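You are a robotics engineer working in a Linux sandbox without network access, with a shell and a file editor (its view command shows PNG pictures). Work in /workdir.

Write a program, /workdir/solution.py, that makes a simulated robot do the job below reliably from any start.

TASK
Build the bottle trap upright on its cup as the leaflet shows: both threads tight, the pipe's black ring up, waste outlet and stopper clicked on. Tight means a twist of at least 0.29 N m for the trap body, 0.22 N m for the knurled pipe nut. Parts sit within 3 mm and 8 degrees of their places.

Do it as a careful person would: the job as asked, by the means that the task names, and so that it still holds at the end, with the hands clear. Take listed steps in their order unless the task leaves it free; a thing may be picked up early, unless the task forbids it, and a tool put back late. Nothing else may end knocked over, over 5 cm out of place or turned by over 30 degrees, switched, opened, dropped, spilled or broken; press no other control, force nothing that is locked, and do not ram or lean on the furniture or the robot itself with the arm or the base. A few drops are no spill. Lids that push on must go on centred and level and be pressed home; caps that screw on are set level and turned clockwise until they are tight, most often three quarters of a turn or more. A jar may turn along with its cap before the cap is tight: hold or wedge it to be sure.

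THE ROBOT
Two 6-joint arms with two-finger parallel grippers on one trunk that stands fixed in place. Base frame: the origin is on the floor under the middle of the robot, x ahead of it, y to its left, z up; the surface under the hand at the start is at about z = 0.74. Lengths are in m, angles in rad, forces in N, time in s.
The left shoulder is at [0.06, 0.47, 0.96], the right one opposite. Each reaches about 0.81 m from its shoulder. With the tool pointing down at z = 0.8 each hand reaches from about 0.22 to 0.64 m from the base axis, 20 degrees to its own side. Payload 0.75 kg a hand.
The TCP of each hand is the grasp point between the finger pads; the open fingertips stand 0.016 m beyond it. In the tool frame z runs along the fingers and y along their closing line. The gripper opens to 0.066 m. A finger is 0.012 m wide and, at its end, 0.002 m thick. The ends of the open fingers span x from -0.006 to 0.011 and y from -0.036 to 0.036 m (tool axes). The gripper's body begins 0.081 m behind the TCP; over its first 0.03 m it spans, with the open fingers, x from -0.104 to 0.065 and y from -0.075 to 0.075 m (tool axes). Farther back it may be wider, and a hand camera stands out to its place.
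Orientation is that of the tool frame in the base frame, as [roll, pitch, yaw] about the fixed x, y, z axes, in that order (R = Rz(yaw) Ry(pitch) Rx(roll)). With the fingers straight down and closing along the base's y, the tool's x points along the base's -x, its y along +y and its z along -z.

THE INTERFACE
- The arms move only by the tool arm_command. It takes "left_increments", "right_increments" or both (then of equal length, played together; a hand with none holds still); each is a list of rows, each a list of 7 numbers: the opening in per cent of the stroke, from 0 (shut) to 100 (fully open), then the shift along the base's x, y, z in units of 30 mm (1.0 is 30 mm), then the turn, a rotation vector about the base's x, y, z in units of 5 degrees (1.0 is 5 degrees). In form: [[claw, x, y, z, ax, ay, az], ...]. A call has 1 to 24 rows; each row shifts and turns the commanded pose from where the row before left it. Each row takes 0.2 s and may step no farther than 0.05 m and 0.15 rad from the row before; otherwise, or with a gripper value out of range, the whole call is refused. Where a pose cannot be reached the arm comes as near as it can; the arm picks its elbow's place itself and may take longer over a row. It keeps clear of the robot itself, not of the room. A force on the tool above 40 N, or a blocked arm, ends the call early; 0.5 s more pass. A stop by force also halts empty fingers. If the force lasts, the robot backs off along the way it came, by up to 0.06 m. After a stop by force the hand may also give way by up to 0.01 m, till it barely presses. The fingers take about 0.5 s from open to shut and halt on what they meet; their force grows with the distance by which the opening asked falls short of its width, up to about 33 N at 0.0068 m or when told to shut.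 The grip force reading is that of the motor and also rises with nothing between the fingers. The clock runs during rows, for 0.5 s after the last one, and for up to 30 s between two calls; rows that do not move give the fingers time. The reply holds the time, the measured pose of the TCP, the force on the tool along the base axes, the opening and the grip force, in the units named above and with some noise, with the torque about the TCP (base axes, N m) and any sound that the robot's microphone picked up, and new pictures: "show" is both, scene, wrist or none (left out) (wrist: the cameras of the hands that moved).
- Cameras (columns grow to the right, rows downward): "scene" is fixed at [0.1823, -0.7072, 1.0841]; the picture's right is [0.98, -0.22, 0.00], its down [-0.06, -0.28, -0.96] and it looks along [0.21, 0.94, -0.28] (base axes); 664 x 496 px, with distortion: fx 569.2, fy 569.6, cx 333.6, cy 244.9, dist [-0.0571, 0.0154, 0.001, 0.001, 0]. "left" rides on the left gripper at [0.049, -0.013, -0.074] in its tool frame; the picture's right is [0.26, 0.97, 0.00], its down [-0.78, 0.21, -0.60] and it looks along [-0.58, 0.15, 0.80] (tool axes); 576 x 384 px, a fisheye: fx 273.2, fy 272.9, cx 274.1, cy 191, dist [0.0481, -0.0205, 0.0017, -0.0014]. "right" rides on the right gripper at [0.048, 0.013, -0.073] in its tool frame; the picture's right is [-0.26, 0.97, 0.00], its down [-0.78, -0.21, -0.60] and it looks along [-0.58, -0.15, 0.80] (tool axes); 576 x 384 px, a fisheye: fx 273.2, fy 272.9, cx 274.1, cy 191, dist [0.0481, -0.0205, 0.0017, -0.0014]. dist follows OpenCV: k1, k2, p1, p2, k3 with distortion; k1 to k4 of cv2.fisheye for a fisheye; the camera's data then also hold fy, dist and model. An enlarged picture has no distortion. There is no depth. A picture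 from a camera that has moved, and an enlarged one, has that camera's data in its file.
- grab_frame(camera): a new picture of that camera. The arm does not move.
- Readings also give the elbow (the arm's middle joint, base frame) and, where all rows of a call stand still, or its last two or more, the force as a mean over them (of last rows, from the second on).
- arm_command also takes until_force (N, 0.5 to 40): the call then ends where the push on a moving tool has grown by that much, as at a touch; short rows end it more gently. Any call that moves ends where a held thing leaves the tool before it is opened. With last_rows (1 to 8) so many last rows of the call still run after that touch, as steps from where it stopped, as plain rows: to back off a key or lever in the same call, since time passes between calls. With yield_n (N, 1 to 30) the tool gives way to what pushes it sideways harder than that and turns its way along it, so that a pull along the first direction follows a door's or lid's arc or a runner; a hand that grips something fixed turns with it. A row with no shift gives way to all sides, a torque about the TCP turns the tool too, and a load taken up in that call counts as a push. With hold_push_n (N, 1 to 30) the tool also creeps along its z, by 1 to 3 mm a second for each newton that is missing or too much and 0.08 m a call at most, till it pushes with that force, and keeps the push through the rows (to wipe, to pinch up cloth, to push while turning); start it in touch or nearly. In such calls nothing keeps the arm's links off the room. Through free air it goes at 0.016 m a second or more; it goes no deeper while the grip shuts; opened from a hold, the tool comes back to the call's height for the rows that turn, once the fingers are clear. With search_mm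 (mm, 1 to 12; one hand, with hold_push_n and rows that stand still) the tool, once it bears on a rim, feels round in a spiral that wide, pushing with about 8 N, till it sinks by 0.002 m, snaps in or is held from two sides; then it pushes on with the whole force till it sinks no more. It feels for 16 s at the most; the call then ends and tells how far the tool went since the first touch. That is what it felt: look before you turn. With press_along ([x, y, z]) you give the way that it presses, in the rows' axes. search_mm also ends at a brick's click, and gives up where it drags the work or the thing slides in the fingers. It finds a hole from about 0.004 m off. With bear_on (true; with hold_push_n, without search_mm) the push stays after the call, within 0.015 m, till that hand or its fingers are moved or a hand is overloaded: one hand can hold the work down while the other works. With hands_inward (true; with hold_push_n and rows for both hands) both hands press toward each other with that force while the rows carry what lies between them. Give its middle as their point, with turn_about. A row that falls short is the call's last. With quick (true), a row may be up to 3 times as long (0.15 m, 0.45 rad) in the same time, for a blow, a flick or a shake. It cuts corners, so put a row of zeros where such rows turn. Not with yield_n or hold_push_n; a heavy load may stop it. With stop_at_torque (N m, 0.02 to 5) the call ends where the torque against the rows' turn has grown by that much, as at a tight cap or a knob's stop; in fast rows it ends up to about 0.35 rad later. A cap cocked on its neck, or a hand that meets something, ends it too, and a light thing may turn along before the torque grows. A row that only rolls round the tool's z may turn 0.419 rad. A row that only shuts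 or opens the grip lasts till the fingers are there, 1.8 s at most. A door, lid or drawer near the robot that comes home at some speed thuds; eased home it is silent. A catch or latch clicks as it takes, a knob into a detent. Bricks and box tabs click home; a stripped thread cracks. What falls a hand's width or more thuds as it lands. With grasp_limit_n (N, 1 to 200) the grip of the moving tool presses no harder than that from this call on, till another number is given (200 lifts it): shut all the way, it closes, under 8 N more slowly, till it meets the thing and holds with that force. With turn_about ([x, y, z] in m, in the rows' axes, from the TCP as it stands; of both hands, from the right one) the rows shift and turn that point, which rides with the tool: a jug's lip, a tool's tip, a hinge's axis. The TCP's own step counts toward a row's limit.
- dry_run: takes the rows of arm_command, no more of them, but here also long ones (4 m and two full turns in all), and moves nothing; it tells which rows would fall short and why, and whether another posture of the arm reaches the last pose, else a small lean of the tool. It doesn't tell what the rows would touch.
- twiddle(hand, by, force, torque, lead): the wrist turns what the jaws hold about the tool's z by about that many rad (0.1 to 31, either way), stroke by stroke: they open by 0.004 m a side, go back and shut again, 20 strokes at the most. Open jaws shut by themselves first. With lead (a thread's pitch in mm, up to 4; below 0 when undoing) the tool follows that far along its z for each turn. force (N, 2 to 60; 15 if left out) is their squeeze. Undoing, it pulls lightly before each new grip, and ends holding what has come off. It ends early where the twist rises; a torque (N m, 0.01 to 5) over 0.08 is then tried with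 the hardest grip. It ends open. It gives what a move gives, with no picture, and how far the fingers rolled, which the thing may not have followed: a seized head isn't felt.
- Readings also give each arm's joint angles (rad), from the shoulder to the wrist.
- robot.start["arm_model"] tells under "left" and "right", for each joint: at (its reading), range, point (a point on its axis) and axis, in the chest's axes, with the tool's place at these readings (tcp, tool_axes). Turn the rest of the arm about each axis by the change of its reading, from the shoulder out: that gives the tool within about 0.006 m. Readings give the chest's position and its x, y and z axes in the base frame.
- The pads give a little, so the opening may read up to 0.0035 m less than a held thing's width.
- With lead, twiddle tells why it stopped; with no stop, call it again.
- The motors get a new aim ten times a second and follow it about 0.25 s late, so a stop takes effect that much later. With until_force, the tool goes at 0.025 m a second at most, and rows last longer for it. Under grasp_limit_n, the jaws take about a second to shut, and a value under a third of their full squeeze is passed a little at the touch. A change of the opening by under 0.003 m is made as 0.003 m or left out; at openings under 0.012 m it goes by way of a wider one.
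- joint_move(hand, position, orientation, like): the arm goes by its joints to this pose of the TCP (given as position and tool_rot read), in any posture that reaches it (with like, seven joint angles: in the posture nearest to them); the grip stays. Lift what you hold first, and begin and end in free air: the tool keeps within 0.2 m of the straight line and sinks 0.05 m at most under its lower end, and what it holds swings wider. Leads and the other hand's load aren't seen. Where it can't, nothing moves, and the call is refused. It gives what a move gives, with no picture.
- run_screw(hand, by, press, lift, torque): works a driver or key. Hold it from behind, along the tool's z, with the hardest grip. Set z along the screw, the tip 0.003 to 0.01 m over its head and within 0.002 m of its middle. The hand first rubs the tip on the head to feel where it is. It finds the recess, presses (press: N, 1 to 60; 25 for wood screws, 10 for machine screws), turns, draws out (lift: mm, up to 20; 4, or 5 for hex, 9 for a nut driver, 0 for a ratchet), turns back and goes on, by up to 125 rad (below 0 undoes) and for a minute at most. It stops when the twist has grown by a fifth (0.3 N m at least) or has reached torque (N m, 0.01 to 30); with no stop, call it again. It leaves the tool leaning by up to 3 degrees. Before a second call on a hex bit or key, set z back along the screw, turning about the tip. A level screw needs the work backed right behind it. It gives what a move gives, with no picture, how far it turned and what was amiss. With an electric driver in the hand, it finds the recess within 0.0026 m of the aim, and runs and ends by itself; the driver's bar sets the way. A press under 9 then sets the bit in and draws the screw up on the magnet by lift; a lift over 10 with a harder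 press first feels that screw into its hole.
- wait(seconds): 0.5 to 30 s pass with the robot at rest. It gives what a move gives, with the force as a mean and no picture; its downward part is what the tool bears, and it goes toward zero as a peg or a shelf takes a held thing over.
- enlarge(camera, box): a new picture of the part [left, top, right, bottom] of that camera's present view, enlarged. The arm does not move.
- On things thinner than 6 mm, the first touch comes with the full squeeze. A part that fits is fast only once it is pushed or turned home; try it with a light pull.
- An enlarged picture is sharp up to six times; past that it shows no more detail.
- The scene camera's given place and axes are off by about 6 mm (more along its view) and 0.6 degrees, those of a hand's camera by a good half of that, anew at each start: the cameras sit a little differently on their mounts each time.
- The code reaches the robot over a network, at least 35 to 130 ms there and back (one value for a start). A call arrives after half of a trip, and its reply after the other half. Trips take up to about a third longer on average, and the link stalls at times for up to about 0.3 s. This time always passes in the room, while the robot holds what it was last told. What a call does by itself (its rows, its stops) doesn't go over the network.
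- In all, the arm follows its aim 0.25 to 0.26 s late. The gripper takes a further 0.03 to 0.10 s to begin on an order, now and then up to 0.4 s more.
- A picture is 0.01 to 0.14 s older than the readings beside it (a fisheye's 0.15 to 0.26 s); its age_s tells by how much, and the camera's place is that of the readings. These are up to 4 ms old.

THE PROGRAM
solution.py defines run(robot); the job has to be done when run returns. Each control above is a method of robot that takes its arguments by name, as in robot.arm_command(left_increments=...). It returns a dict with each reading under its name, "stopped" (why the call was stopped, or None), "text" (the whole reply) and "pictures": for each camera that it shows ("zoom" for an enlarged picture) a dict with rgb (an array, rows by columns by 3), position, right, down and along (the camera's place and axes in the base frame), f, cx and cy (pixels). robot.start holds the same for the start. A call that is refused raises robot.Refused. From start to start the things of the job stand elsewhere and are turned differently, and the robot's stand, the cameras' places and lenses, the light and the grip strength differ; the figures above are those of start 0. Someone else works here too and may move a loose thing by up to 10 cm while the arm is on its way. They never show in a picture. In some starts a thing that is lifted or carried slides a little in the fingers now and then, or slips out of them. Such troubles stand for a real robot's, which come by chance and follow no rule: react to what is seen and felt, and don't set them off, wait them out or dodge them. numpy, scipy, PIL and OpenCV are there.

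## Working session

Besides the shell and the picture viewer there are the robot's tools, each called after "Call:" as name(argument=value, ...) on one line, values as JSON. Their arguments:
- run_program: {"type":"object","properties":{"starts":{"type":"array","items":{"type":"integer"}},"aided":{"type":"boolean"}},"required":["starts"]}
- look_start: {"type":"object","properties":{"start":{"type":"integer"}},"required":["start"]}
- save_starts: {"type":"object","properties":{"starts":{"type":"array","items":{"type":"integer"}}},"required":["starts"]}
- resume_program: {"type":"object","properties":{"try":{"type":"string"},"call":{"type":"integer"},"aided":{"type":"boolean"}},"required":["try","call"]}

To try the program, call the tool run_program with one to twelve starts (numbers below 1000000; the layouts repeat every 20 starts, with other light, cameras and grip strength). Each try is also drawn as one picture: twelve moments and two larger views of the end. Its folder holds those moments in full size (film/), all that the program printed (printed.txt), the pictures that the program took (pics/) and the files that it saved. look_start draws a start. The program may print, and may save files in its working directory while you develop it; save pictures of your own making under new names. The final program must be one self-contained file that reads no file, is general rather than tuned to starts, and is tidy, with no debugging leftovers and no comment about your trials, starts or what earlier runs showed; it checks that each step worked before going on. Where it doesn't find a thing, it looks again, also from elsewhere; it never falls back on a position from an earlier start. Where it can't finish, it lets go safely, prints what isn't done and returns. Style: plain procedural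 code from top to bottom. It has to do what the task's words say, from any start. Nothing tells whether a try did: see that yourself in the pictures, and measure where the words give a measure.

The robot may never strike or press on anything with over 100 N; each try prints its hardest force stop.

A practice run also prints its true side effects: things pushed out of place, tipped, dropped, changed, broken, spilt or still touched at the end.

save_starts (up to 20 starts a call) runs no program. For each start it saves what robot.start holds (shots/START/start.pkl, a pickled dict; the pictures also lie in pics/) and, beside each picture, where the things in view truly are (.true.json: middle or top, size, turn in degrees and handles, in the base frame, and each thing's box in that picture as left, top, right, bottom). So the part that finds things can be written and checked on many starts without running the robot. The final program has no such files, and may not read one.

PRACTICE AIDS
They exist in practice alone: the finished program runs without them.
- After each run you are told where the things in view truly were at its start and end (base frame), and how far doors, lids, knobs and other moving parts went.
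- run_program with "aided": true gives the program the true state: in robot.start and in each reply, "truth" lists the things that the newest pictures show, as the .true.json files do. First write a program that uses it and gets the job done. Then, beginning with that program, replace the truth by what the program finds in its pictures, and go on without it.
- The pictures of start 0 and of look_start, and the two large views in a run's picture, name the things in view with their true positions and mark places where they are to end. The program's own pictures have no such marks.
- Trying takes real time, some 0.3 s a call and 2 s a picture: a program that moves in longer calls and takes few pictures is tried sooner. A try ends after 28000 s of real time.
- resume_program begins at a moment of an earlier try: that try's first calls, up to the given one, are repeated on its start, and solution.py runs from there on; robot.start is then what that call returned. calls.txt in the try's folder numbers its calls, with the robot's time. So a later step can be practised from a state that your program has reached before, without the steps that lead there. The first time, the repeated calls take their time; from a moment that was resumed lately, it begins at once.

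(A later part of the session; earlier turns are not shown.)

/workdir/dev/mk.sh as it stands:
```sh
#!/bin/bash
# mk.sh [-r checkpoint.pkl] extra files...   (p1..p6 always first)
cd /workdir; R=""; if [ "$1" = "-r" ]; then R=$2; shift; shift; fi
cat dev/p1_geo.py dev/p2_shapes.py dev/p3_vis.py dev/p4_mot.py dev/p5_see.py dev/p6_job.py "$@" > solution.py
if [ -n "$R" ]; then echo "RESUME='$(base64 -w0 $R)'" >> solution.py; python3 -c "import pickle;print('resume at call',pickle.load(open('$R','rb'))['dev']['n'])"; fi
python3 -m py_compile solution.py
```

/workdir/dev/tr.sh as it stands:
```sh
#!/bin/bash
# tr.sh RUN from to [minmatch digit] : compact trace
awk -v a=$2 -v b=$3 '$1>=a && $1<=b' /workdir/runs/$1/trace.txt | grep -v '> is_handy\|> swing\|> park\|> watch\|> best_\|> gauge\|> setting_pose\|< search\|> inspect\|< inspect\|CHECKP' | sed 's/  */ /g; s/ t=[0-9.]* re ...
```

Call:
run_program(starts=[73,74,75,76,77,78,79,80,81,82,83,84], aided=false)

```text
start 73: the program ran to its end; ended at 990 s after 516 calls; force stops 0; side effects: none; picture: runs/044_start73/film.png
truly, at the start (base frame, m): trap cup middle [0.506, 0.132, 0.77], turned -73.0 degrees; cup seal middle [0.411, 0.3, 0.755], turned -85.0 degrees; inlet pipe middle [0.538, -0.046, 0.795], turned -80.0 degrees; pipe washer middle [0.455, 0.384, 0.756], turned -85.0 degrees; hair sieve middle [0.454, -0.06, 0.762], turned -80.0 degrees; trap body middle [0.567, 0.363, 0.783], turned -85.0 degrees; knurled pipe nut middle [0.37, -0.075, 0.755], turned -80.0 degrees; waste outlet middle [0.508, -0.137, 0.765], turned -80.0 degrees; mushroom stopper middle [0.415, -0.154, 0.755], turned -80.0 degrees; brown waste tray middle [0.456, -0.101, 0.745], turned -80.0 degrees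; brown trap tray middle [0.493, 0.347, 0.746], turned -85.0 degrees
truly, at the end (base frame, m): trap cup middle [0.318, 0.087, 0.77], turned 122.0 degrees; cup seal middle [0.318, 0.087, 0.788], turned 96.0 degrees; inlet pipe middle [0.318, 0.087, 0.859], turned -53.0 degrees; pipe washer middle [0.318, 0.087, 0.869], turned -125.0 degrees; hair sieve middle [0.317, 0.086, 0.929], turned -61.0 degrees; trap body middle [0.319, 0.101, 0.828], turned 83.0 degrees; knurled pipe nut middle [0.318, 0.087, 0.866], turned -63.0 degrees; waste outlet middle [0.318, 0.087, 0.915], turned -51.0 degrees; mushroom stopper middle [0.317, 0.086, 0.948], turned -56.0 degrees; brown trap tray middle [0.493, 0.347, 0.746], turned -85.0 degrees; brown waste tray middle [0.456, -0.101, 0.745], turned -80.0 degrees
The bottle trap is built.
real 1810

start 74: the program ran to its end; ended at 1058 s after 556 calls; force stops 0; side effects: none; picture: runs/044_start74/film.png
truly, at the start (base frame, m): trap cup middle [0.417, 0.163, 0.77], turned -66.0 degrees; cup seal middle [0.294, 0.388, 0.755], turned -100.0 degrees; inlet pipe middle [0.448, -0.011, 0.795], turned -90.0 degrees; pipe washer middle [0.357, 0.458, 0.756], turned -100.0 degrees; hair sieve middle [0.363, -0.011, 0.762], turned -90.0 degrees; trap body middle [0.46, 0.41, 0.783], turned -100.0 degrees; knurled pipe nut middle [0.278, -0.012, 0.755], turned -90.0 degrees; waste outlet middle [0.403, -0.096, 0.765], turned -90.0 degrees; mushroom stopper middle [0.308, -0.097, 0.755], turned -90.0 degrees; brown waste tray middle [0.358, -0.051, 0.745], turned -90.0 degrees; bottle trap leaflet middle [0.674, 0.2, 0.873], turned -88.0 degrees; brown trap tray middle [0.384, 0.413, 0.746], turned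 -100.0 degrees
truly, at the end (base frame, m): trap cup middle [0.315, 0.103, 0.77], turned 153.0 degrees; cup seal middle [0.315, 0.104, 0.787], turned 94.0 degrees; inlet pipe middle [0.315, 0.103, 0.859], turned -61.0 degrees; pipe washer middle [0.316, 0.103, 0.869], turned -146.0 degrees; hair sieve middle [0.316, 0.103, 0.929], turned -80.0 degrees; trap body middle [0.317, 0.118, 0.828], turned 84.0 degrees; knurled pipe nut middle [0.315, 0.103, 0.866], turned -85.0 degrees; waste outlet middle [0.315, 0.103, 0.915], turned -71.0 degrees; mushroom stopper middle [0.316, 0.103, 0.948], turned -79.0 degrees; brown trap tray middle [0.384, 0.413, 0.746], turned -100.0 degrees; brown waste tray middle [0.358, -0.051, 0.745], turned -90.0 degrees; bottle trap leaflet middle [0.674, 0.2, 0.873], turned -88.0 degrees
The bottle trap is built.
real 1939

start 75: the program ran to its end; ended at 967 s after 518 calls; force stops 0; side effects: none; picture: runs/044_start75/film.png
truly, at the start (base frame, m): trap cup middle [0.377, 0.116, 0.77], turned -60.0 degrees; cup seal middle [0.298, 0.311, 0.755], turned -92.0 degrees; inlet pipe middle [0.466, -0.065, 0.795], turned -97.0 degrees; pipe washer middle [0.351, 0.389, 0.756], turned -92.0 degrees; hair sieve middle [0.382, -0.054, 0.762], turned -97.0 degrees; trap body middle [0.46, 0.355, 0.783], turned -92.0 degrees; knurled pipe nut middle [0.297, -0.044, 0.755], turned -97.0 degrees; waste outlet middle [0.41, -0.144, 0.765], turned -97.0 degrees; mushroom stopper middle [0.316, -0.132, 0.755], turned -97.0 degrees; brown waste tray middle [0.372, -0.093, 0.745], turned -97.0 degrees; brown trap tray middle [0.385, 0.347, 0.746], turned -92.0 degrees; bottle trap leaflet middle [0.696, 0.169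, 0.873], turned -91.0 degrees
truly, at the end (base frame, m): trap cup middle [0.32, 0.076, 0.77], turned 148.0 degrees; cup seal middle [0.32, 0.076, 0.788], turned 103.0 degrees; inlet pipe middle [0.319, 0.076, 0.859], turned -73.0 degrees; pipe washer middle [0.319, 0.075, 0.869], turned -130.0 degrees; hair sieve middle [0.319, 0.075, 0.929], turned -84.0 degrees; trap body middle [0.322, 0.09, 0.828], turned 81.0 degrees; knurled pipe nut middle [0.32, 0.076, 0.866], turned -94.0 degrees; waste outlet middle [0.319, 0.076, 0.915], turned -75.0 degrees; mushroom stopper middle [0.319, 0.075, 0.948], turned -86.0 degrees; brown trap tray middle [0.385, 0.347, 0.746], turned -92.0 degrees; brown waste tray middle [0.372, -0.093, 0.745], turned -97.0 degrees
The bottle trap is built.
real 1818

start 76: the program ran to its end; ended at 1173 s after 555 calls; force stops 0; side effects: none; picture: runs/044_start76/film.png
truly, at the start (base frame, m): trap cup middle [0.416, 0.066, 0.77], turned -73.0 degrees; cup seal middle [0.275, 0.262, 0.755], turned -89.0 degrees; inlet pipe middle [0.45, -0.092, 0.795], turned -81.0 degrees; pipe washer middle [0.324, 0.343, 0.756], turned -89.0 degrees; hair sieve middle [0.366, -0.105, 0.762], turned -81.0 degrees; trap body middle [0.434, 0.314, 0.783], turned -89.0 degrees; knurled pipe nut middle [0.282, -0.118, 0.755], turned -81.0 degrees; waste outlet middle [0.418, -0.183, 0.765], turned -81.0 degrees; mushroom stopper middle [0.325, -0.198, 0.755], turned -81.0 degrees; brown waste tray middle [0.367, -0.145, 0.745], turned -81.0 degrees; brown trap tray middle [0.359, 0.303, 0.746], turned -89.0 degrees; bottle trap leaflet middle [0.676, 0.086, 0.873], turned -103.0 degrees
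truly, at the end (base frame, m): trap cup middle [0.315, 0.076, 0.77], turned 129.0 degrees; cup seal middle [0.315, 0.076, 0.788], turned 106.0 degrees; inlet pipe middle [0.315, 0.076, 0.859], turned -65.0 degrees; pipe washer middle [0.315, 0.075, 0.869], turned -124.0 degrees; hair sieve middle [0.315, 0.075, 0.929], turned -65.0 degrees; trap body middle [0.316, 0.09, 0.828], turned 84.0 degrees; knurled pipe nut middle [0.315, 0.076, 0.866], turned -79.0 degrees; waste outlet middle [0.315, 0.076, 0.915], turned -30.0 degrees; mushroom stopper middle [0.315, 0.075, 0.948], turned -62.0 degrees; brown trap tray middle [0.359, 0.303, 0.746], turned -89.0 degrees; brown waste tray middle [0.367, -0.145, 0.745], turned -81.0 degrees
The bottle trap is built.
real 2166

start 77: the program ran to its end; ended at 977 s after 529 calls; force stops 0; side effects: none; picture: runs/044_start77/film.png
truly, at the start (base frame, m): trap cup middle [0.443, 0.187, 0.77], turned -80.0 degrees; cup seal middle [0.314, 0.359, 0.755], turned -86.0 degrees; inlet pipe middle [0.499, 0.008, 0.795], turned -88.0 degrees; pipe washer middle [0.358, 0.442, 0.756], turned -86.0 degrees; hair sieve middle [0.414, 0.005, 0.762], turned -88.0 degrees; trap body middle [0.47, 0.42, 0.783], turned -86.0 degrees; knurled pipe nut middle [0.329, 0.002, 0.755], turned -88.0 degrees; waste outlet middle [0.457, -0.078, 0.765], turned -88.0 degrees; mushroom stopper middle [0.362, -0.082, 0.755], turned -88.0 degrees; brown trap tray middle [0.396, 0.405, 0.746], turned -86.0 degrees; brown waste tray middle [0.411, -0.035, 0.745], turned -88.0 degrees
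truly, at the end (base frame, m): trap cup middle [0.321, 0.09, 0.77], turned 122.0 degrees; cup seal middle [0.321, 0.089, 0.788], turned 102.0 degrees; inlet pipe middle [0.322, 0.09, 0.859], turned -71.0 degrees; pipe washer middle [0.321, 0.09, 0.869], turned -134.0 degrees; hair sieve middle [0.321, 0.09, 0.929], turned -76.0 degrees; trap body middle [0.323, 0.104, 0.828], turned 82.0 degrees; knurled pipe nut middle [0.321, 0.09, 0.866], turned -83.0 degrees; waste outlet middle [0.322, 0.09, 0.915], turned -67.0 degrees; mushroom stopper middle [0.321, 0.09, 0.948], turned -75.0 degrees; brown trap tray middle [0.396, 0.405, 0.746], turned -86.0 degrees; brown waste tray middle [0.411, -0.035, 0.745], turned -88.0 degrees
The bottle trap is built.
real 1857

start 78: the program ran to its end; ended at 1089 s after 587 calls; force stops 0; side effects: none; picture: runs/044_start78/film.png
truly, at the start (base frame, m): trap cup middle [0.423, 0.117, 0.77], turned -77.0 degrees; cup seal middle [0.296, 0.343, 0.755], turned -99.0 degrees; inlet pipe middle [0.447, -0.067, 0.795], turned -99.0 degrees; pipe washer middle [0.358, 0.413, 0.756], turned -99.0 degrees; hair sieve middle [0.363, -0.054, 0.762], turned -99.0 degrees; trap body middle [0.462, 0.367, 0.783], turned -99.0 degrees; knurled pipe nut middle [0.279, -0.041, 0.755], turned -99.0 degrees; waste outlet middle [0.39, -0.144, 0.765], turned -99.0 degrees; mushroom stopper middle [0.296, -0.129, 0.755], turned -99.0 degrees; brown waste tray middle [0.352, -0.093, 0.745], turned -99.0 degrees; brown trap tray middle [0.386, 0.368, 0.746], turned -99.0 degrees; bottle trap leaflet middle [0.688, 0.164, 0.873], turned -82.0 degrees
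truly, at the end (base frame, m): trap cup middle [0.328, 0.077, 0.77], turned 135.0 degrees; cup seal middle [0.328, 0.078, 0.788], turned 98.0 degrees; inlet pipe middle [0.328, 0.077, 0.859], turned -71.0 degrees; pipe washer middle [0.328, 0.077, 0.869], turned -134.0 degrees; hair sieve middle [0.328, 0.077, 0.929], turned -88.0 degrees; trap body middle [0.33, 0.092, 0.828], turned 81.0 degrees; knurled pipe nut middle [0.328, 0.077, 0.866], turned -96.0 degrees; waste outlet middle [0.328, 0.077, 0.915], turned -79.0 degrees; mushroom stopper middle [0.328, 0.077, 0.948], turned -79.0 degrees; brown trap tray middle [0.386, 0.368, 0.746], turned -99.0 degrees; brown waste tray middle [0.352, -0.093, 0.745], turned -99.0 degrees; bottle trap leaflet middle [0.688, 0.164, 0.873], turned -82.0 degrees
The bottle trap is built.
real 1974

start 79: the program ran to its end; ended at 1276 s after 685 calls; force stops 0; side effects: none; picture: runs/044_start79/film.png
truly, at the start (base frame, m): trap cup middle [0.421, 0.112, 0.77], turned -74.0 degrees; cup seal middle [0.333, 0.288, 0.755], turned -99.0 degrees; inlet pipe middle [0.487, -0.127, 0.795], turned -92.0 degrees; pipe washer middle [0.395, 0.358, 0.756], turned -99.0 degrees; hair sieve middle [0.402, -0.124, 0.762], turned -92.0 degrees; trap body middle [0.499, 0.311, 0.783], turned -99.0 degrees; knurled pipe nut middle [0.317, -0.12, 0.755], turned -92.0 degrees; waste outlet middle [0.439, -0.21, 0.765], turned -92.0 degrees; mushroom stopper middle [0.344, -0.206, 0.755], turned -92.0 degrees; brown waste tray middle [0.396, -0.163, 0.745], turned -92.0 degrees; brown trap tray middle [0.423, 0.313, 0.746], turned -99.0 degrees; bottle trap leaflet middle [0.736, 0.11, 0.873], turned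 -89.0 degrees
truly, at the end (base frame, m): trap cup middle [0.312, 0.077, 0.77], turned 133.0 degrees; cup seal middle [0.312, 0.077, 0.788], turned -167.0 degrees; inlet pipe middle [0.313, 0.077, 0.859], turned -66.0 degrees; pipe washer middle [0.312, 0.077, 0.869], turned -132.0 degrees; hair sieve middle [0.313, 0.076, 0.929], turned -72.0 degrees; trap body middle [0.315, 0.091, 0.828], turned 81.0 degrees; knurled pipe nut middle [0.312, 0.077, 0.866], turned -86.0 degrees; waste outlet middle [0.313, 0.077, 0.915], turned -59.0 degrees; mushroom stopper middle [0.313, 0.076, 0.948], turned -69.0 degrees; brown waste tray middle [0.396, -0.163, 0.745], turned -92.0 degrees; brown trap tray middle [0.423, 0.313, 0.746], turned -99.0 degrees
The bottle trap is built.
real 2111

start 80: the program ran to its end; ended at 1102 s after 551 calls; force stops 0; side effects: none; picture: runs/044_start80/film.png
truly, at the start (base frame, m): trap cup middle [0.449, 0.11, 0.77], turned -66.0 degrees; cup seal middle [0.343, 0.283, 0.755], turned -103.0 degrees; inlet pipe middle [0.486, -0.089, 0.795], turned -78.0 degrees; pipe washer middle [0.409, 0.35, 0.756], turned -103.0 degrees; hair sieve middle [0.403, -0.108, 0.762], turned -78.0 degrees; trap body middle [0.51, 0.297, 0.783], turned -103.0 degrees; knurled pipe nut middle [0.32, -0.126, 0.755], turned -78.0 degrees; waste outlet middle [0.46, -0.182, 0.765], turned -78.0 degrees; mushroom stopper middle [0.368, -0.203, 0.755], turned -78.0 degrees; brown waste tray middle [0.407, -0.148, 0.745], turned -78.0 degrees; brown trap tray middle [0.434, 0.303, 0.746], turned -103.0 degrees
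truly, at the end (base frame, m): trap cup middle [0.312, 0.078, 0.77], turned 149.0 degrees; cup seal middle [0.312, 0.078, 0.788], turned 97.0 degrees; inlet pipe middle [0.312, 0.078, 0.859], turned -63.0 degrees; pipe washer middle [0.313, 0.078, 0.869], turned -150.0 degrees; hair sieve middle [0.312, 0.078, 0.929], turned -56.0 degrees; trap body middle [0.314, 0.092, 0.828], turned 85.0 degrees; knurled pipe nut middle [0.312, 0.078, 0.866], turned -72.0 degrees; waste outlet middle [0.312, 0.078, 0.915], turned -48.0 degrees; mushroom stopper middle [0.312, 0.078, 0.948], turned -53.0 degrees; brown trap tray middle [0.434, 0.303, 0.746], turned -103.0 degrees; brown waste tray middle [0.407, -0.148, 0.745], turned -78.0 degrees
The bottle trap is built.
real 1945

start 81: the program ran to its end; ended at 1020 s after 528 calls; force stops 0; side effects: none; picture: runs/044_start81/film.png
truly, at the start (base frame, m): trap cup middle [0.39, 0.246, 0.77], turned -69.0 degrees; cup seal middle [0.297, 0.415, 0.755], turned -95.0 degrees; inlet pipe middle [0.453, 0.041, 0.795], turned -95.0 degrees; pipe washer middle [0.354, 0.49, 0.756], turned -95.0 degrees; hair sieve middle [0.368, 0.048, 0.762], turned -95.0 degrees; trap body middle [0.461, 0.452, 0.783], turned -95.0 degrees; knurled pipe nut middle [0.284, 0.056, 0.755], turned -95.0 degrees; waste outlet middle [0.401, -0.04, 0.765], turned -95.0 degrees; mushroom stopper middle [0.306, -0.032, 0.755], turned -95.0 degrees; brown waste tray middle [0.36, 0.009, 0.745], turned -95.0 degrees; brown trap tray middle [0.385, 0.448, 0.746], turned -95.0 degrees; bottle trap leaflet middle [0.681, 0.163, 0.873], turned -91.0 degrees
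truly, at the end (base frame, m): trap cup middle [0.31, 0.155, 0.77], turned 149.0 degrees; cup seal middle [0.31, 0.155, 0.788], turned 104.0 degrees; inlet pipe middle [0.309, 0.155, 0.859], turned -64.0 degrees; pipe washer middle [0.31, 0.155, 0.869], turned -135.0 degrees; hair sieve middle [0.31, 0.155, 0.929], turned -82.0 degrees; trap body middle [0.311, 0.17, 0.828], turned 88.0 degrees; knurled pipe nut middle [0.31, 0.155, 0.866], turned -90.0 degrees; waste outlet middle [0.309, 0.155, 0.915], turned -79.0 degrees; mushroom stopper middle [0.31, 0.155, 0.948], turned -88.0 degrees; brown trap tray middle [0.386, 0.448, 0.746], turned -95.0 degrees; brown waste tray middle [0.36, 0.009, 0.745], turned -95.0 degrees; bottle trap leaflet middle [0.681, 0.163, 0.873], turned -91.0 degrees
The bottle trap is built.
real 1896

start 82: the program ran to its end; ended at 977 s after 536 calls; force stops 0; side effects: none; picture: runs/044_start82/film.png
truly, at the start (base frame, m): trap cup middle [0.438, 0.161, 0.77], turned -81.0 degrees; cup seal middle [0.318, 0.302, 0.755], turned -85.0 degrees; inlet pipe middle [0.51, -0.047, 0.795], turned -91.0 degrees; pipe washer middle [0.361, 0.386, 0.756], turned -85.0 degrees; hair sieve middle [0.425, -0.046, 0.762], turned -91.0 degrees; trap body middle [0.473, 0.366, 0.783], turned -85.0 degrees; knurled pipe nut middle [0.34, -0.045, 0.755], turned -91.0 degrees; waste outlet middle [0.464, -0.131, 0.765], turned -91.0 degrees; mushroom stopper middle [0.369, -0.13, 0.755], turned -91.0 degrees; brown waste tray middle [0.419, -0.086, 0.745], turned -91.0 degrees; brown trap tray middle [0.399, 0.349, 0.746], turned -85.0 degrees
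truly, at the end (base frame, m): trap cup middle [0.318, 0.074, 0.77], turned 116.0 degrees; cup seal middle [0.318, 0.074, 0.788], turned 107.0 degrees; inlet pipe middle [0.318, 0.074, 0.859], turned -67.0 degrees; pipe washer middle [0.318, 0.074, 0.869], turned -130.0 degrees; hair sieve middle [0.318, 0.075, 0.929], turned -74.0 degrees; trap body middle [0.32, 0.088, 0.828], turned 82.0 degrees; knurled pipe nut middle [0.318, 0.074, 0.866], turned -92.0 degrees; waste outlet middle [0.318, 0.074, 0.915], turned -66.0 degrees; mushroom stopper middle [0.318, 0.075, 0.948], turned -73.0 degrees; brown trap tray middle [0.399, 0.349, 0.746], turned -85.0 degrees; brown waste tray middle [0.419, -0.086, 0.745], turned -91.0 degrees
The bottle trap is built.
real 1789

start 83: the program ran to its end; ended at 977 s after 517 calls; force stops 0; side effects: none; picture: runs/044_start83/film.png
truly, at the start (base frame, m): trap cup middle [0.379, 0.116, 0.77], turned -109.0 degrees; cup seal middle [0.289, 0.32, 0.755], turned -95.0 degrees; inlet pipe middle [0.465, -0.056, 0.795], turned -90.0 degrees; pipe washer middle [0.347, 0.395, 0.756], turned -95.0 degrees; hair sieve middle [0.38, -0.056, 0.762], turned -90.0 degrees; trap body middle [0.453, 0.356, 0.783], turned -95.0 degrees; knurled pipe nut middle [0.295, -0.056, 0.755], turned -90.0 degrees; waste outlet middle [0.419, -0.141, 0.765], turned -90.0 degrees; mushroom stopper middle [0.324, -0.141, 0.755], turned -90.0 degrees; brown waste tray middle [0.374, -0.096, 0.745], turned -90.0 degrees; brown trap tray middle [0.378, 0.352, 0.746], turned -95.0 degrees; bottle trap leaflet middle [0.655, 0.131, 0.873], turned -94.0 degrees
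truly, at the end (base frame, m): trap cup middle [0.33, 0.072, 0.77], turned 108.0 degrees; cup seal middle [0.33, 0.072, 0.788], turned 114.0 degrees; inlet pipe middle [0.33, 0.072, 0.859], turned -64.0 degrees; pipe washer middle [0.329, 0.071, 0.869], turned -125.0 degrees; hair sieve middle [0.329, 0.072, 0.929], turned -79.0 degrees; trap body middle [0.332, 0.086, 0.828], turned 82.0 degrees; knurled pipe nut middle [0.33, 0.072, 0.866], turned -97.0 degrees; waste outlet middle [0.33, 0.072, 0.915], turned -68.0 degrees; mushroom stopper middle [0.329, 0.072, 0.948], turned -73.0 degrees; brown trap tray middle [0.378, 0.352, 0.746], turned -95.0 degrees; brown waste tray middle [0.374, -0.096, 0.745], turned -90.0 degrees; bottle trap leaflet middle [0.655, 0.131, 0.873], turned -94.0 degrees
The bottle trap is built.
real 1814

start 84: the program ran to its end; ended at 1071 s after 575 calls; force stops 0; side effects: none; picture: runs/044_start84/film.png
truly, at the start (base frame, m): trap cup middle [0.471, 0.198, 0.77], turned -105.0 degrees; cup seal middle [0.328, 0.361, 0.755], turned -90.0 degrees; inlet pipe middle [0.491, -0.02, 0.795], turned -91.0 degrees; pipe washer middle [0.378, 0.441, 0.756], turned -90.0 degrees; hair sieve middle [0.406, -0.018, 0.762], turned -91.0 degrees; trap body middle [0.488, 0.412, 0.783], turned -90.0 degrees; knurled pipe nut middle [0.321, -0.016, 0.755], turned -91.0 degrees; waste outlet middle [0.444, -0.104, 0.765], turned -91.0 degrees; mushroom stopper middle [0.349, -0.102, 0.755], turned -91.0 degrees; brown waste tray middle [0.4, -0.058, 0.745], turned -91.0 degrees; brown trap tray middle [0.413, 0.401, 0.746], turned -90.0 degrees
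truly, at the end (base frame, m): trap cup middle [0.321, 0.081, 0.77], turned 93.0 degrees; cup seal middle [0.321, 0.081, 0.788], turned 90.0 degrees; inlet pipe middle [0.321, 0.081, 0.859], turned -70.0 degrees; pipe washer middle [0.321, 0.082, 0.869], turned -151.0 degrees; hair sieve middle [0.321, 0.082, 0.929], turned -79.0 degrees; trap body middle [0.323, 0.095, 0.828], turned 80.0 degrees; knurled pipe nut middle [0.321, 0.081, 0.866], turned -92.0 degrees; waste outlet middle [0.321, 0.081, 0.915], turned -69.0 degrees; mushroom stopper middle [0.321, 0.082, 0.948], turned -77.0 degrees; brown trap tray middle [0.413, 0.401, 0.746], turned -90.0 degrees; brown waste tray middle [0.4, -0.058, 0.745], turned -91.0 degrees
The bottle trap is built.
real 1914
```

```bash
cd /workdir; cat dev/summ.py; python3 dev/summ.py 'runs/044_*' | cut -c1-400
```

```text
import sys,glob,re
for run in sorted(glob.glob(f'/workdir/runs/{sys.argv[1]}'),key=lambda s:(s.split('/')[-1][:3],int(s.split('start')[-1]))):
    try: L=open(run+'/trace.txt').read().split('\n')
    except FileNotFoundError: print(run,'no trace'); continue
    ev=[]; last=None; g=0; name=None
    for l in L:
        n=l[:4].strip(); b=l[5:].strip()
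        if b.startswith('> set_on'): name=b[9:].split(')')[0]; g=0
        if b.startswith('< gauge') and name: g+=1
        if name and (b.startswith('> seated') or b.startswith('EXC')):
            if g>5: ev.append(f'{name}x{g}')
            name=None
        if b.startswith('EXC') and (n,b[:60])!=last: ev.append(f'{n}:{b[4:].replace("RuntimeError","").replace("LookupError","L")[:70]}'); last=(n,b[:60])
        if b.startswith('< tighten'): ev.append('T'+b[10:14])
        if b.startswith('< seated False'): ev.append(f'{n}:UNSEATED')
        if b.startswith('< approach False'): ev.append(f'{n}:reapproach')
        if b.startswith('> find_again'): ev.append(f'{n}:find{b[12:].split("{")[0]}')
        if b.startswith('TEXT') and 'heard' in b and 'snap' not in b: ev.append(f'{n}:{b[5:40]}')
        if b.startswith('STOP') : ev.append(f'{n}:STOP{b[19:70]}')
    print(run.split('/')[-1],' '.join(ev)[:int(sys.argv[2]) if len(sys.argv)>2 else 700])
```

```bash
cd /workdir; python3 dev/summ.py '044_*' | cut -c1-500
```

```text
044_start73 46:find(left,  49:reapproach T0.41 T0.35
044_start74 T0.43 T0.34
044_start75 T0.42 T0.35
044_start76 95:STOP 6 (left hand): the held thing left the tool; the c 95:('the left arm was stopped: stopped in row 6 (left hand): the held thi 99:find(left,  T0.48 T0.35 415:('the right hand has lost what it held') 416:STOP 1 (right hand): the held thing left the tool; the  416:('the left arm was stopped: stopped in row 1 (right hand): the held th 420:find(right,  428:find(right,  432:reapproach
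044_start77 T0.55 T0.35
044_start78 T0.57 washerx7 311:('the left hand is blocked') T0.35 537:find(right,  540:reapproach
044_start79 70:STOP 14 (left hand): the held thing left the tool; the  70:('the left arm was stopped: stopped in row 14 (left hand): the held th 82:find(left,  86:UNSEATED 121:STOP 11 (left hand): the held thing left the tool; the  121:('the left arm was stopped: stopped in row 11 (left hand): the held th 133:find(left,  137:UNSEATED T0.45 414:find(right,  417:reapproach 436:find(right,  T0.36
044_start80 50:STOP 7 (left hand): the held thing left the tool; the c 50:('the left arm was stopped: stopped in row 7 (left hand): the held thi 53:find(left,  T0.56 T0.35
044_start81 T0.48 T0.34
044_start82 T0.41 T0.36
044_start83 T0.42 T0.35
044_start84 T0.47 241:find(left,  245:reapproach T0.38
```

View /workdir/runs/044_start79/film.png

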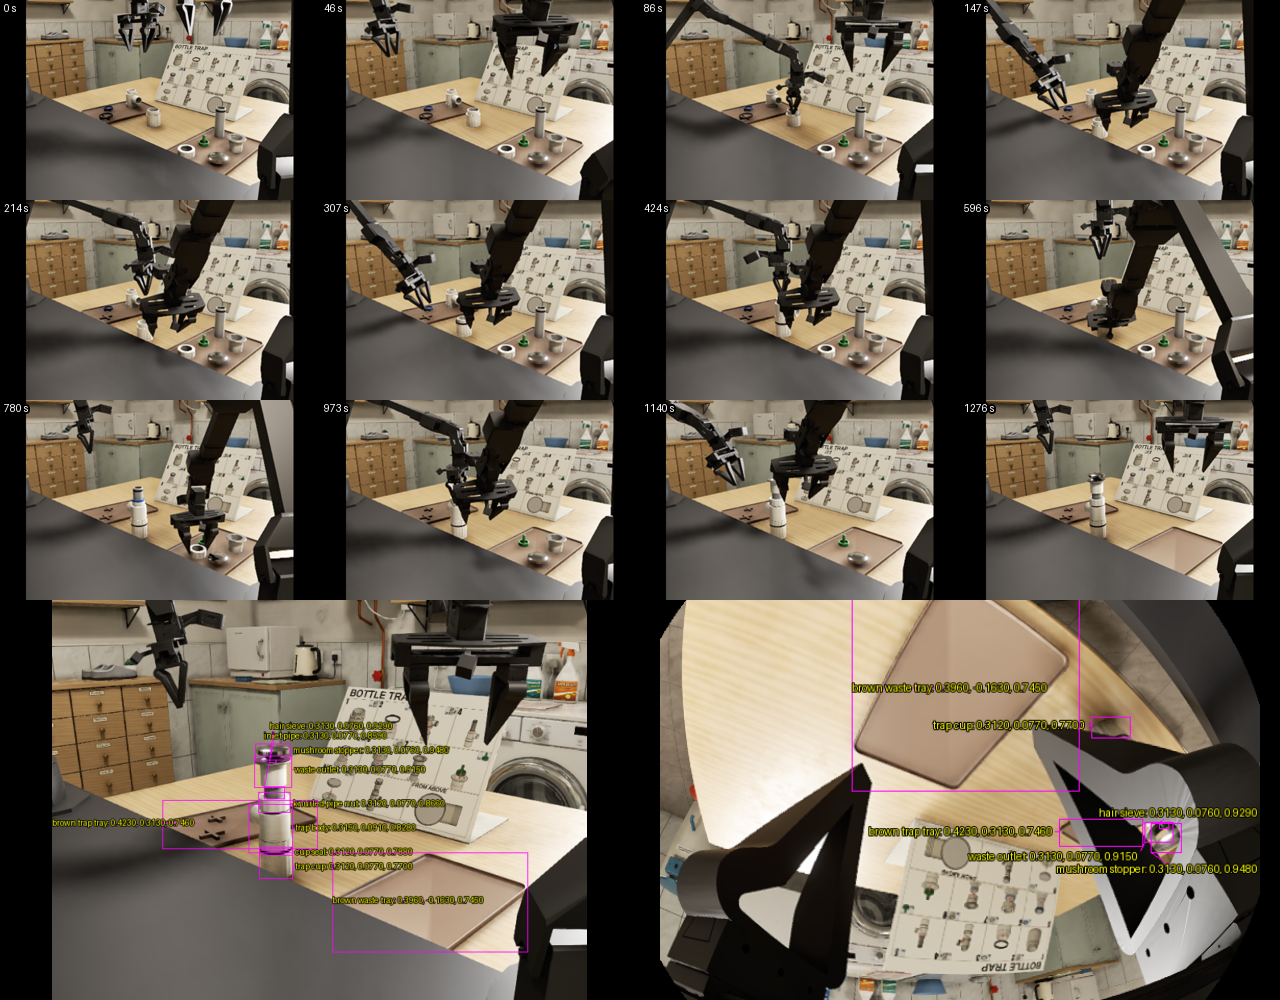

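```bash
cd /workdir; ls runs | head -12; ls runs/001*/pics runs/002*/pics 2>/dev/null | grep -v json | head -40; ls view; cat start0/pics/000_scene.json | head -c 600; ls start0/pics shots/0/pics 2>/dev/null
```

```text
002_start0
003_start0
004_start0
005_start3
006_start0
007_start0
008_start0
009_start0
010_start0
011_start0
012_start0
013_start0
a.png
b.png
body.png
cup.png
nut.png
outlet.png
pipe.png
scenes0.png
scenes1.png
scenes2.png
scenes3.png
seal.png
sieve.png
stopper.png
washer.png
{"position": [0.1823, -0.7072, 1.0841], "right": [0.9764, -0.2158, 0.0], "down": [-0.0613, -0.2773, -0.9588], "along": [0.2069, 0.9363, -0.284], "f": 569.2, "cx": 333.6, "cy": 244.9, "fy": 569.6, "dist": [-0.0571, 0.0154, 0.001, 0.001, 0], "model": "radial", "age_s": 0.038}shots/0/pics:
000_left.json
000_left.png
000_left.true.json
000_right.json
000_right.png
000_right.true.json
000_scene.json
000_scene.png
000_scene.true.json

start0/pics:
000_left.json
000_left.png
000_right.json
000_right.png
000_scene.json
000_scene.png
```

```bash
cd /workdir; ls runs/002_start0 runs/003_start0 runs/004_start0 pics; ls runs/002_start0/pics runs/003_start0/pics | grep -v json | head -30
```

```text
pics:

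runs/002_start0:
calls.txt
film.png
printed.txt
solution.py

runs/003_start0:
calls.txt
film.png
log.pkl
printed.txt
solution.py

runs/004_start0:
calls.txt
film.png
log.pkl
printed.txt
solution.pyls: cannot access 'runs/002_start0/pics': No such file or directory
ls: cannot access 'runs/003_start0/pics': No such file or directory
```

```bash
cd /workdir; cat > solution.py <<'EOF'
import cv2
def run(robot):
    for k,box in enumerate(([355,100,595,280],[355,170,475,260],[450,180,590,285],[370,100,490,190],[470,105,600,202])):
        p=robot.enlarge(camera="scene",box=box)["pictures"]["zoom"]
        cv2.imwrite(f"leaf{k}.png",p["rgb"][...,::-1])
EOF
```

```text
(no output)
```

Call:
run_program(starts=[79], aided=true)

```text
start 79: the program ran to its end; ended at 0 s after 5 calls; force stops 0; side effects: none; picture: runs/045_start79/film.png
truly, at the start (base frame, m): trap cup middle [0.421, 0.112, 0.77], turned -74.0 degrees; cup seal middle [0.333, 0.288, 0.755], turned -99.0 degrees; inlet pipe middle [0.487, -0.127, 0.795], turned -92.0 degrees; pipe washer middle [0.395, 0.358, 0.756], turned -99.0 degrees; hair sieve middle [0.402, -0.124, 0.762], turned -92.0 degrees; trap body middle [0.499, 0.311, 0.783], turned -99.0 degrees; knurled pipe nut middle [0.317, -0.12, 0.755], turned -92.0 degrees; waste outlet middle [0.439, -0.21, 0.765], turned -92.0 degrees; mushroom stopper middle [0.344, -0.206, 0.755], turned -92.0 degrees; brown waste tray middle [0.396, -0.163, 0.745], turned -92.0 degrees; brown trap tray middle [0.423, 0.313, 0.746], turned -99.0 degrees; bottle trap leaflet middle [0.736, 0.11, 0.873], turned -89.0 degrees
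truly, at the end (base frame, m): trap cup middle [0.421, 0.112, 0.77], turned -74.0 degrees; cup seal middle [0.333, 0.288, 0.755], turned -99.0 degrees; inlet pipe middle [0.487, -0.127, 0.795], turned -92.0 degrees; pipe washer middle [0.395, 0.358, 0.756], turned -99.0 degrees; hair sieve middle [0.402, -0.124, 0.762], turned -92.0 degrees; trap body middle [0.499, 0.311, 0.783], turned -99.0 degrees; knurled pipe nut middle [0.317, -0.12, 0.755], turned -92.0 degrees; waste outlet middle [0.439, -0.21, 0.765], turned -92.0 degrees; mushroom stopper middle [0.344, -0.206, 0.755], turned -92.0 degrees; brown waste tray middle [0.396, -0.163, 0.745], turned -92.0 degrees; brown trap tray middle [0.423, 0.313, 0.746], turned -99.0 degrees; bottle trap leaflet middle [0.736, 0.11, 0.873], turned -89.0 degrees
```

```bash
cd /workdir; dev/mk.sh; ls runs/045_start79; python3 -c "
import cv2,numpy as np
I=[cv2.resize(cv2.imread(f'/workdir/runs/045_start79/leaf{k}.png'),(664,498)) for k in (3,4,1,2)]
cv2.imwrite('/workdir/view/a.png',np.vstack([np.hstack(I[:2]),np.hstack(I[2:])]))"
```

```text
calls.txt
film
film.png
leaf0.png
leaf1.png
leaf2.png
leaf3.png
leaf4.png
pics
printed.txt
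solution.py
```

View /workdir/view/a.png

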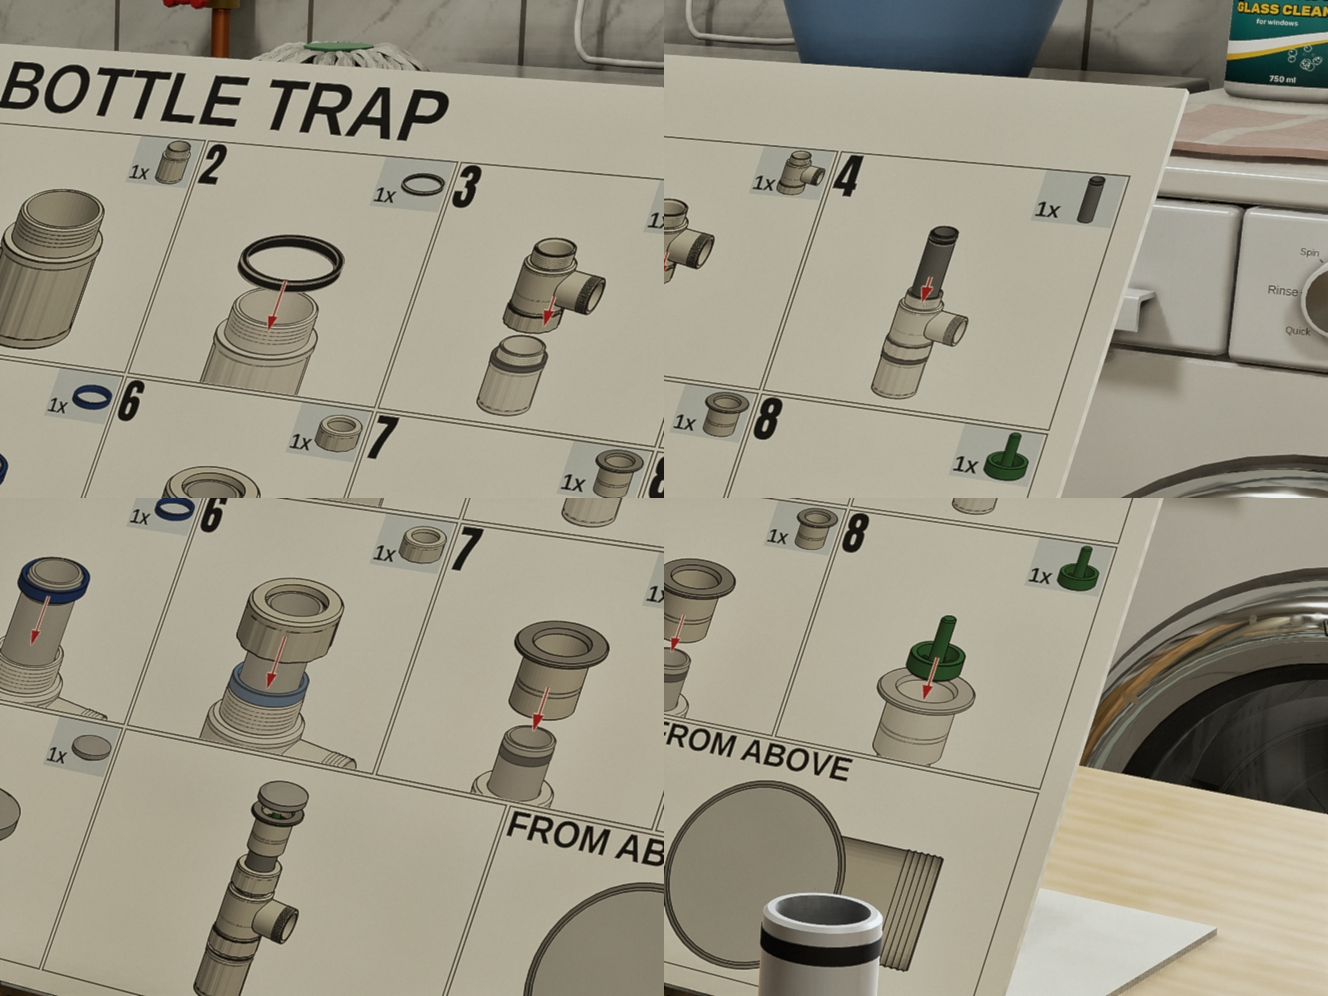

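```bash
cd /workdir; W=170 dev/tr.sh 044_start78 284 318 | grep -v "^ *[0-9]* *fit cup" | cut -c1-170 | head -90
```

```text
 284 fit washer base [327.6 74.9 910.5] moved [0.1 -0 0.2] axis [-0.8 0.5] m 0.86 
 285 fit washer base [328.1 74.8 910.1] moved [-0.5 0 1 ] axis [1.2 1.6] m 0.91 
 285 < gauge ([2.5 1.6 170 ], {washer})
 286 left -> [344 83.6 930.1] rows 2 err [2.3 1.3 -0.9] q [52 27 77 2 77 1] F [-2.8, 3.8, -1.1]
 287 left -> [343.7 83.3 931.2] rows 2 err [2.1 1 0.2] q [52 27 76 2 77 1] F [1.6, -0.5, -1.3]
 288 left -> [342.3 83 929.7] rows 2 err [0.7 0.7 -1.3] q [52 27 77 2 77 1] F [2.2, -3.2, 1.0]
 289 fit washer base [325.9 74 913.3] moved [0 0 0.1] axis [-0 0.5] m 0.85 
 290 fit washer base [326.2 73.8 913.1] moved [0.2 0.6 -0.3] axis [2 1.2] m 0.90 
 290 < gauge ([0.6 0.6 173.1], {washer})
 291 left -> [343.1 82.9 927 ] rows 3 err [1.4 0.7 -0.2] q [52 28 76 2 77 1] F [-3.5, 5.0, -0.1]
 292 left -> [343.7 83.3 927.1] rows 2 err [1.9 1.1 -0 ] q [52 28 76 2 77 1] F [1.7, -1.4, -1.4]
 293 left -> [343.6 83.5 926.9] rows 2 err [1.8 1.3 -0.3] q [52 27 77 2 77 1] F [3.2, -3.5, 0.7]
 294 left -> [343.6 83.5 926.9] rows 2 err [1.8 1.3 -0.3] q [52 27 77 2 77 1] F [1.5, -0.9, -0.5]
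 295 fit washer base [327.2 74.6 910.4] moved [0 -0 0] axis [-0.2 -0.1] m 0.85 
 296 fit washer base [327.3 74.2 910.4] moved [-0.4 -0.1 0.3] axis [1.9 0.6] m 0.91 
 296 < gauge ([1.9 1.3 170.2], {washer})
 297 left -> [343 83.2 930.1] rows 2 err [1.1 1 -0.6] q [52 27 76 2 77 1] F [0.5, -1.2, -2.5]
 298 left -> [342.7 83.7 930.4] rows 2 err [0.8 1.5 -0.3] q [52 27 76 2 77 1] F [-2.5, 2.5, -0.3]
 299 left -> [342.7 83.6 930.5] rows 2 err [0.9 1.4 -0.2] q [52 27 76 2 77 1] F [-2.6, 4.1, -0.7]
 300 left -> [342.9 83.3 930.6] rows 2 err [1 1.2 -0.1] q [52 27 76 2 78 1] F [-2.3, 4.4, -0.7]
 301 fit washer base [326.4 74.4 914.2] moved [0 -0 -0.1] axis [-0.1 -0 ] m 0.84 
 302 fit washer base [326.8 73.9 913.9] moved [0.4 0.5 -0.1] axis [2 0.7] m 0.92 
 302 < gauge ([1.2 1 173.9], {washer})
 303 left -> [343.2 82.6 926.8] rows 3 err [1.4 0.2 -0.5] q [52 28 76 2 77 2] F [-0.9, 0.7, 0.4]
 304 left -> [343.1 81.7 927.8] rows 2 err [1.4 -0.7 0.6] q [52 28 76 2 77 1] F [4.3, -5.3, -0.2]
 305 left -> [343.5 82 928.1] rows 2 err [1.8 -0.5 0.9] q [52 28 76 2 77 1] F [3.9, -4.4, 0.2]
 306 left -> [343.3 82.1 928.3] rows 2 err [1.6 -0.3 1 ] q [52 28 76 2 77 1] F [4.6, -4.0, -0.6]
 307 fit washer base [326.9 73.1 911.8] moved [-0 0 -0.1] axis [0.3 0.3] m 0.83 
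 308 fit washer base [327.2 72.7 911.9] moved [-0.4 -0.5 0.3] axis [2 0.9] m 0.91 
 308 < gauge ([1.7 -0.3 171.9], {washer})
 309 left -> [344.3 82.8 928.9] rows 2 err [2.6 0.7 2 ] q [52 28 76 2 77 1] F [2.9, -4.7, -0.1]
 310 left -> [345.3 82.9 928.9] rows 2 err [3.7 0.7 2 ] q [52 27 76 2 77 1] F [0.0, -0.7, 0.0]
 311 left -> [345.1 83.2 928.8] rows 2 err [3.5 1 1.9] q [52 28 76 2 77 1] F [1.4, -1.7, 0.4]
 311 EXC RuntimeError('the left hand is blocked') 
 311 EXC RuntimeError('the left hand is blocked') 
 311 > recover()
 312 left -> [346.2 83.9 948.1] rows 5 err [1 0.8 -0.6] q [52 27 74 2 80 2] F [-0.5, -0.9, -1.8]
 313 grip 0.066 right tcp=[249 -84.9 941.5] lag=[1 13 9 -5 4 3] F=[-0.1, 0.8, 0.6] M=[-0.09, 0.0, 0.04] gap=0.0659 grip=0.0
 313 > withdraw(right)
 314 right -> [237.7 -109.2 981.5] rows 5 err [0.3 -0.3 -2.3] q [63 -8 120 3 35 -3] F [2.1, 3.7, -1.2]
 314 > add(washer)
 314 > find_trap(right, 0.1690)
 315 right -> [247 -87.4 935.4] rows 4 err [0.1 0.2 1.4] q [64 1 120 1 27 -1] F [-1.5, -3.1, 0.4]
 316 > set_on(washer)
 317 left -> [346.4 83.7 947.2] rows 2 err [3.9 0.8 1.8] q [52 27 74 2 80 1] F [-1.2, -0.4, 1.7]
 318 fit washer base [329.9 75.2 930.9] moved [-0 0.1 0.4] axis [-0.2 -1.2] m 0.81 
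```

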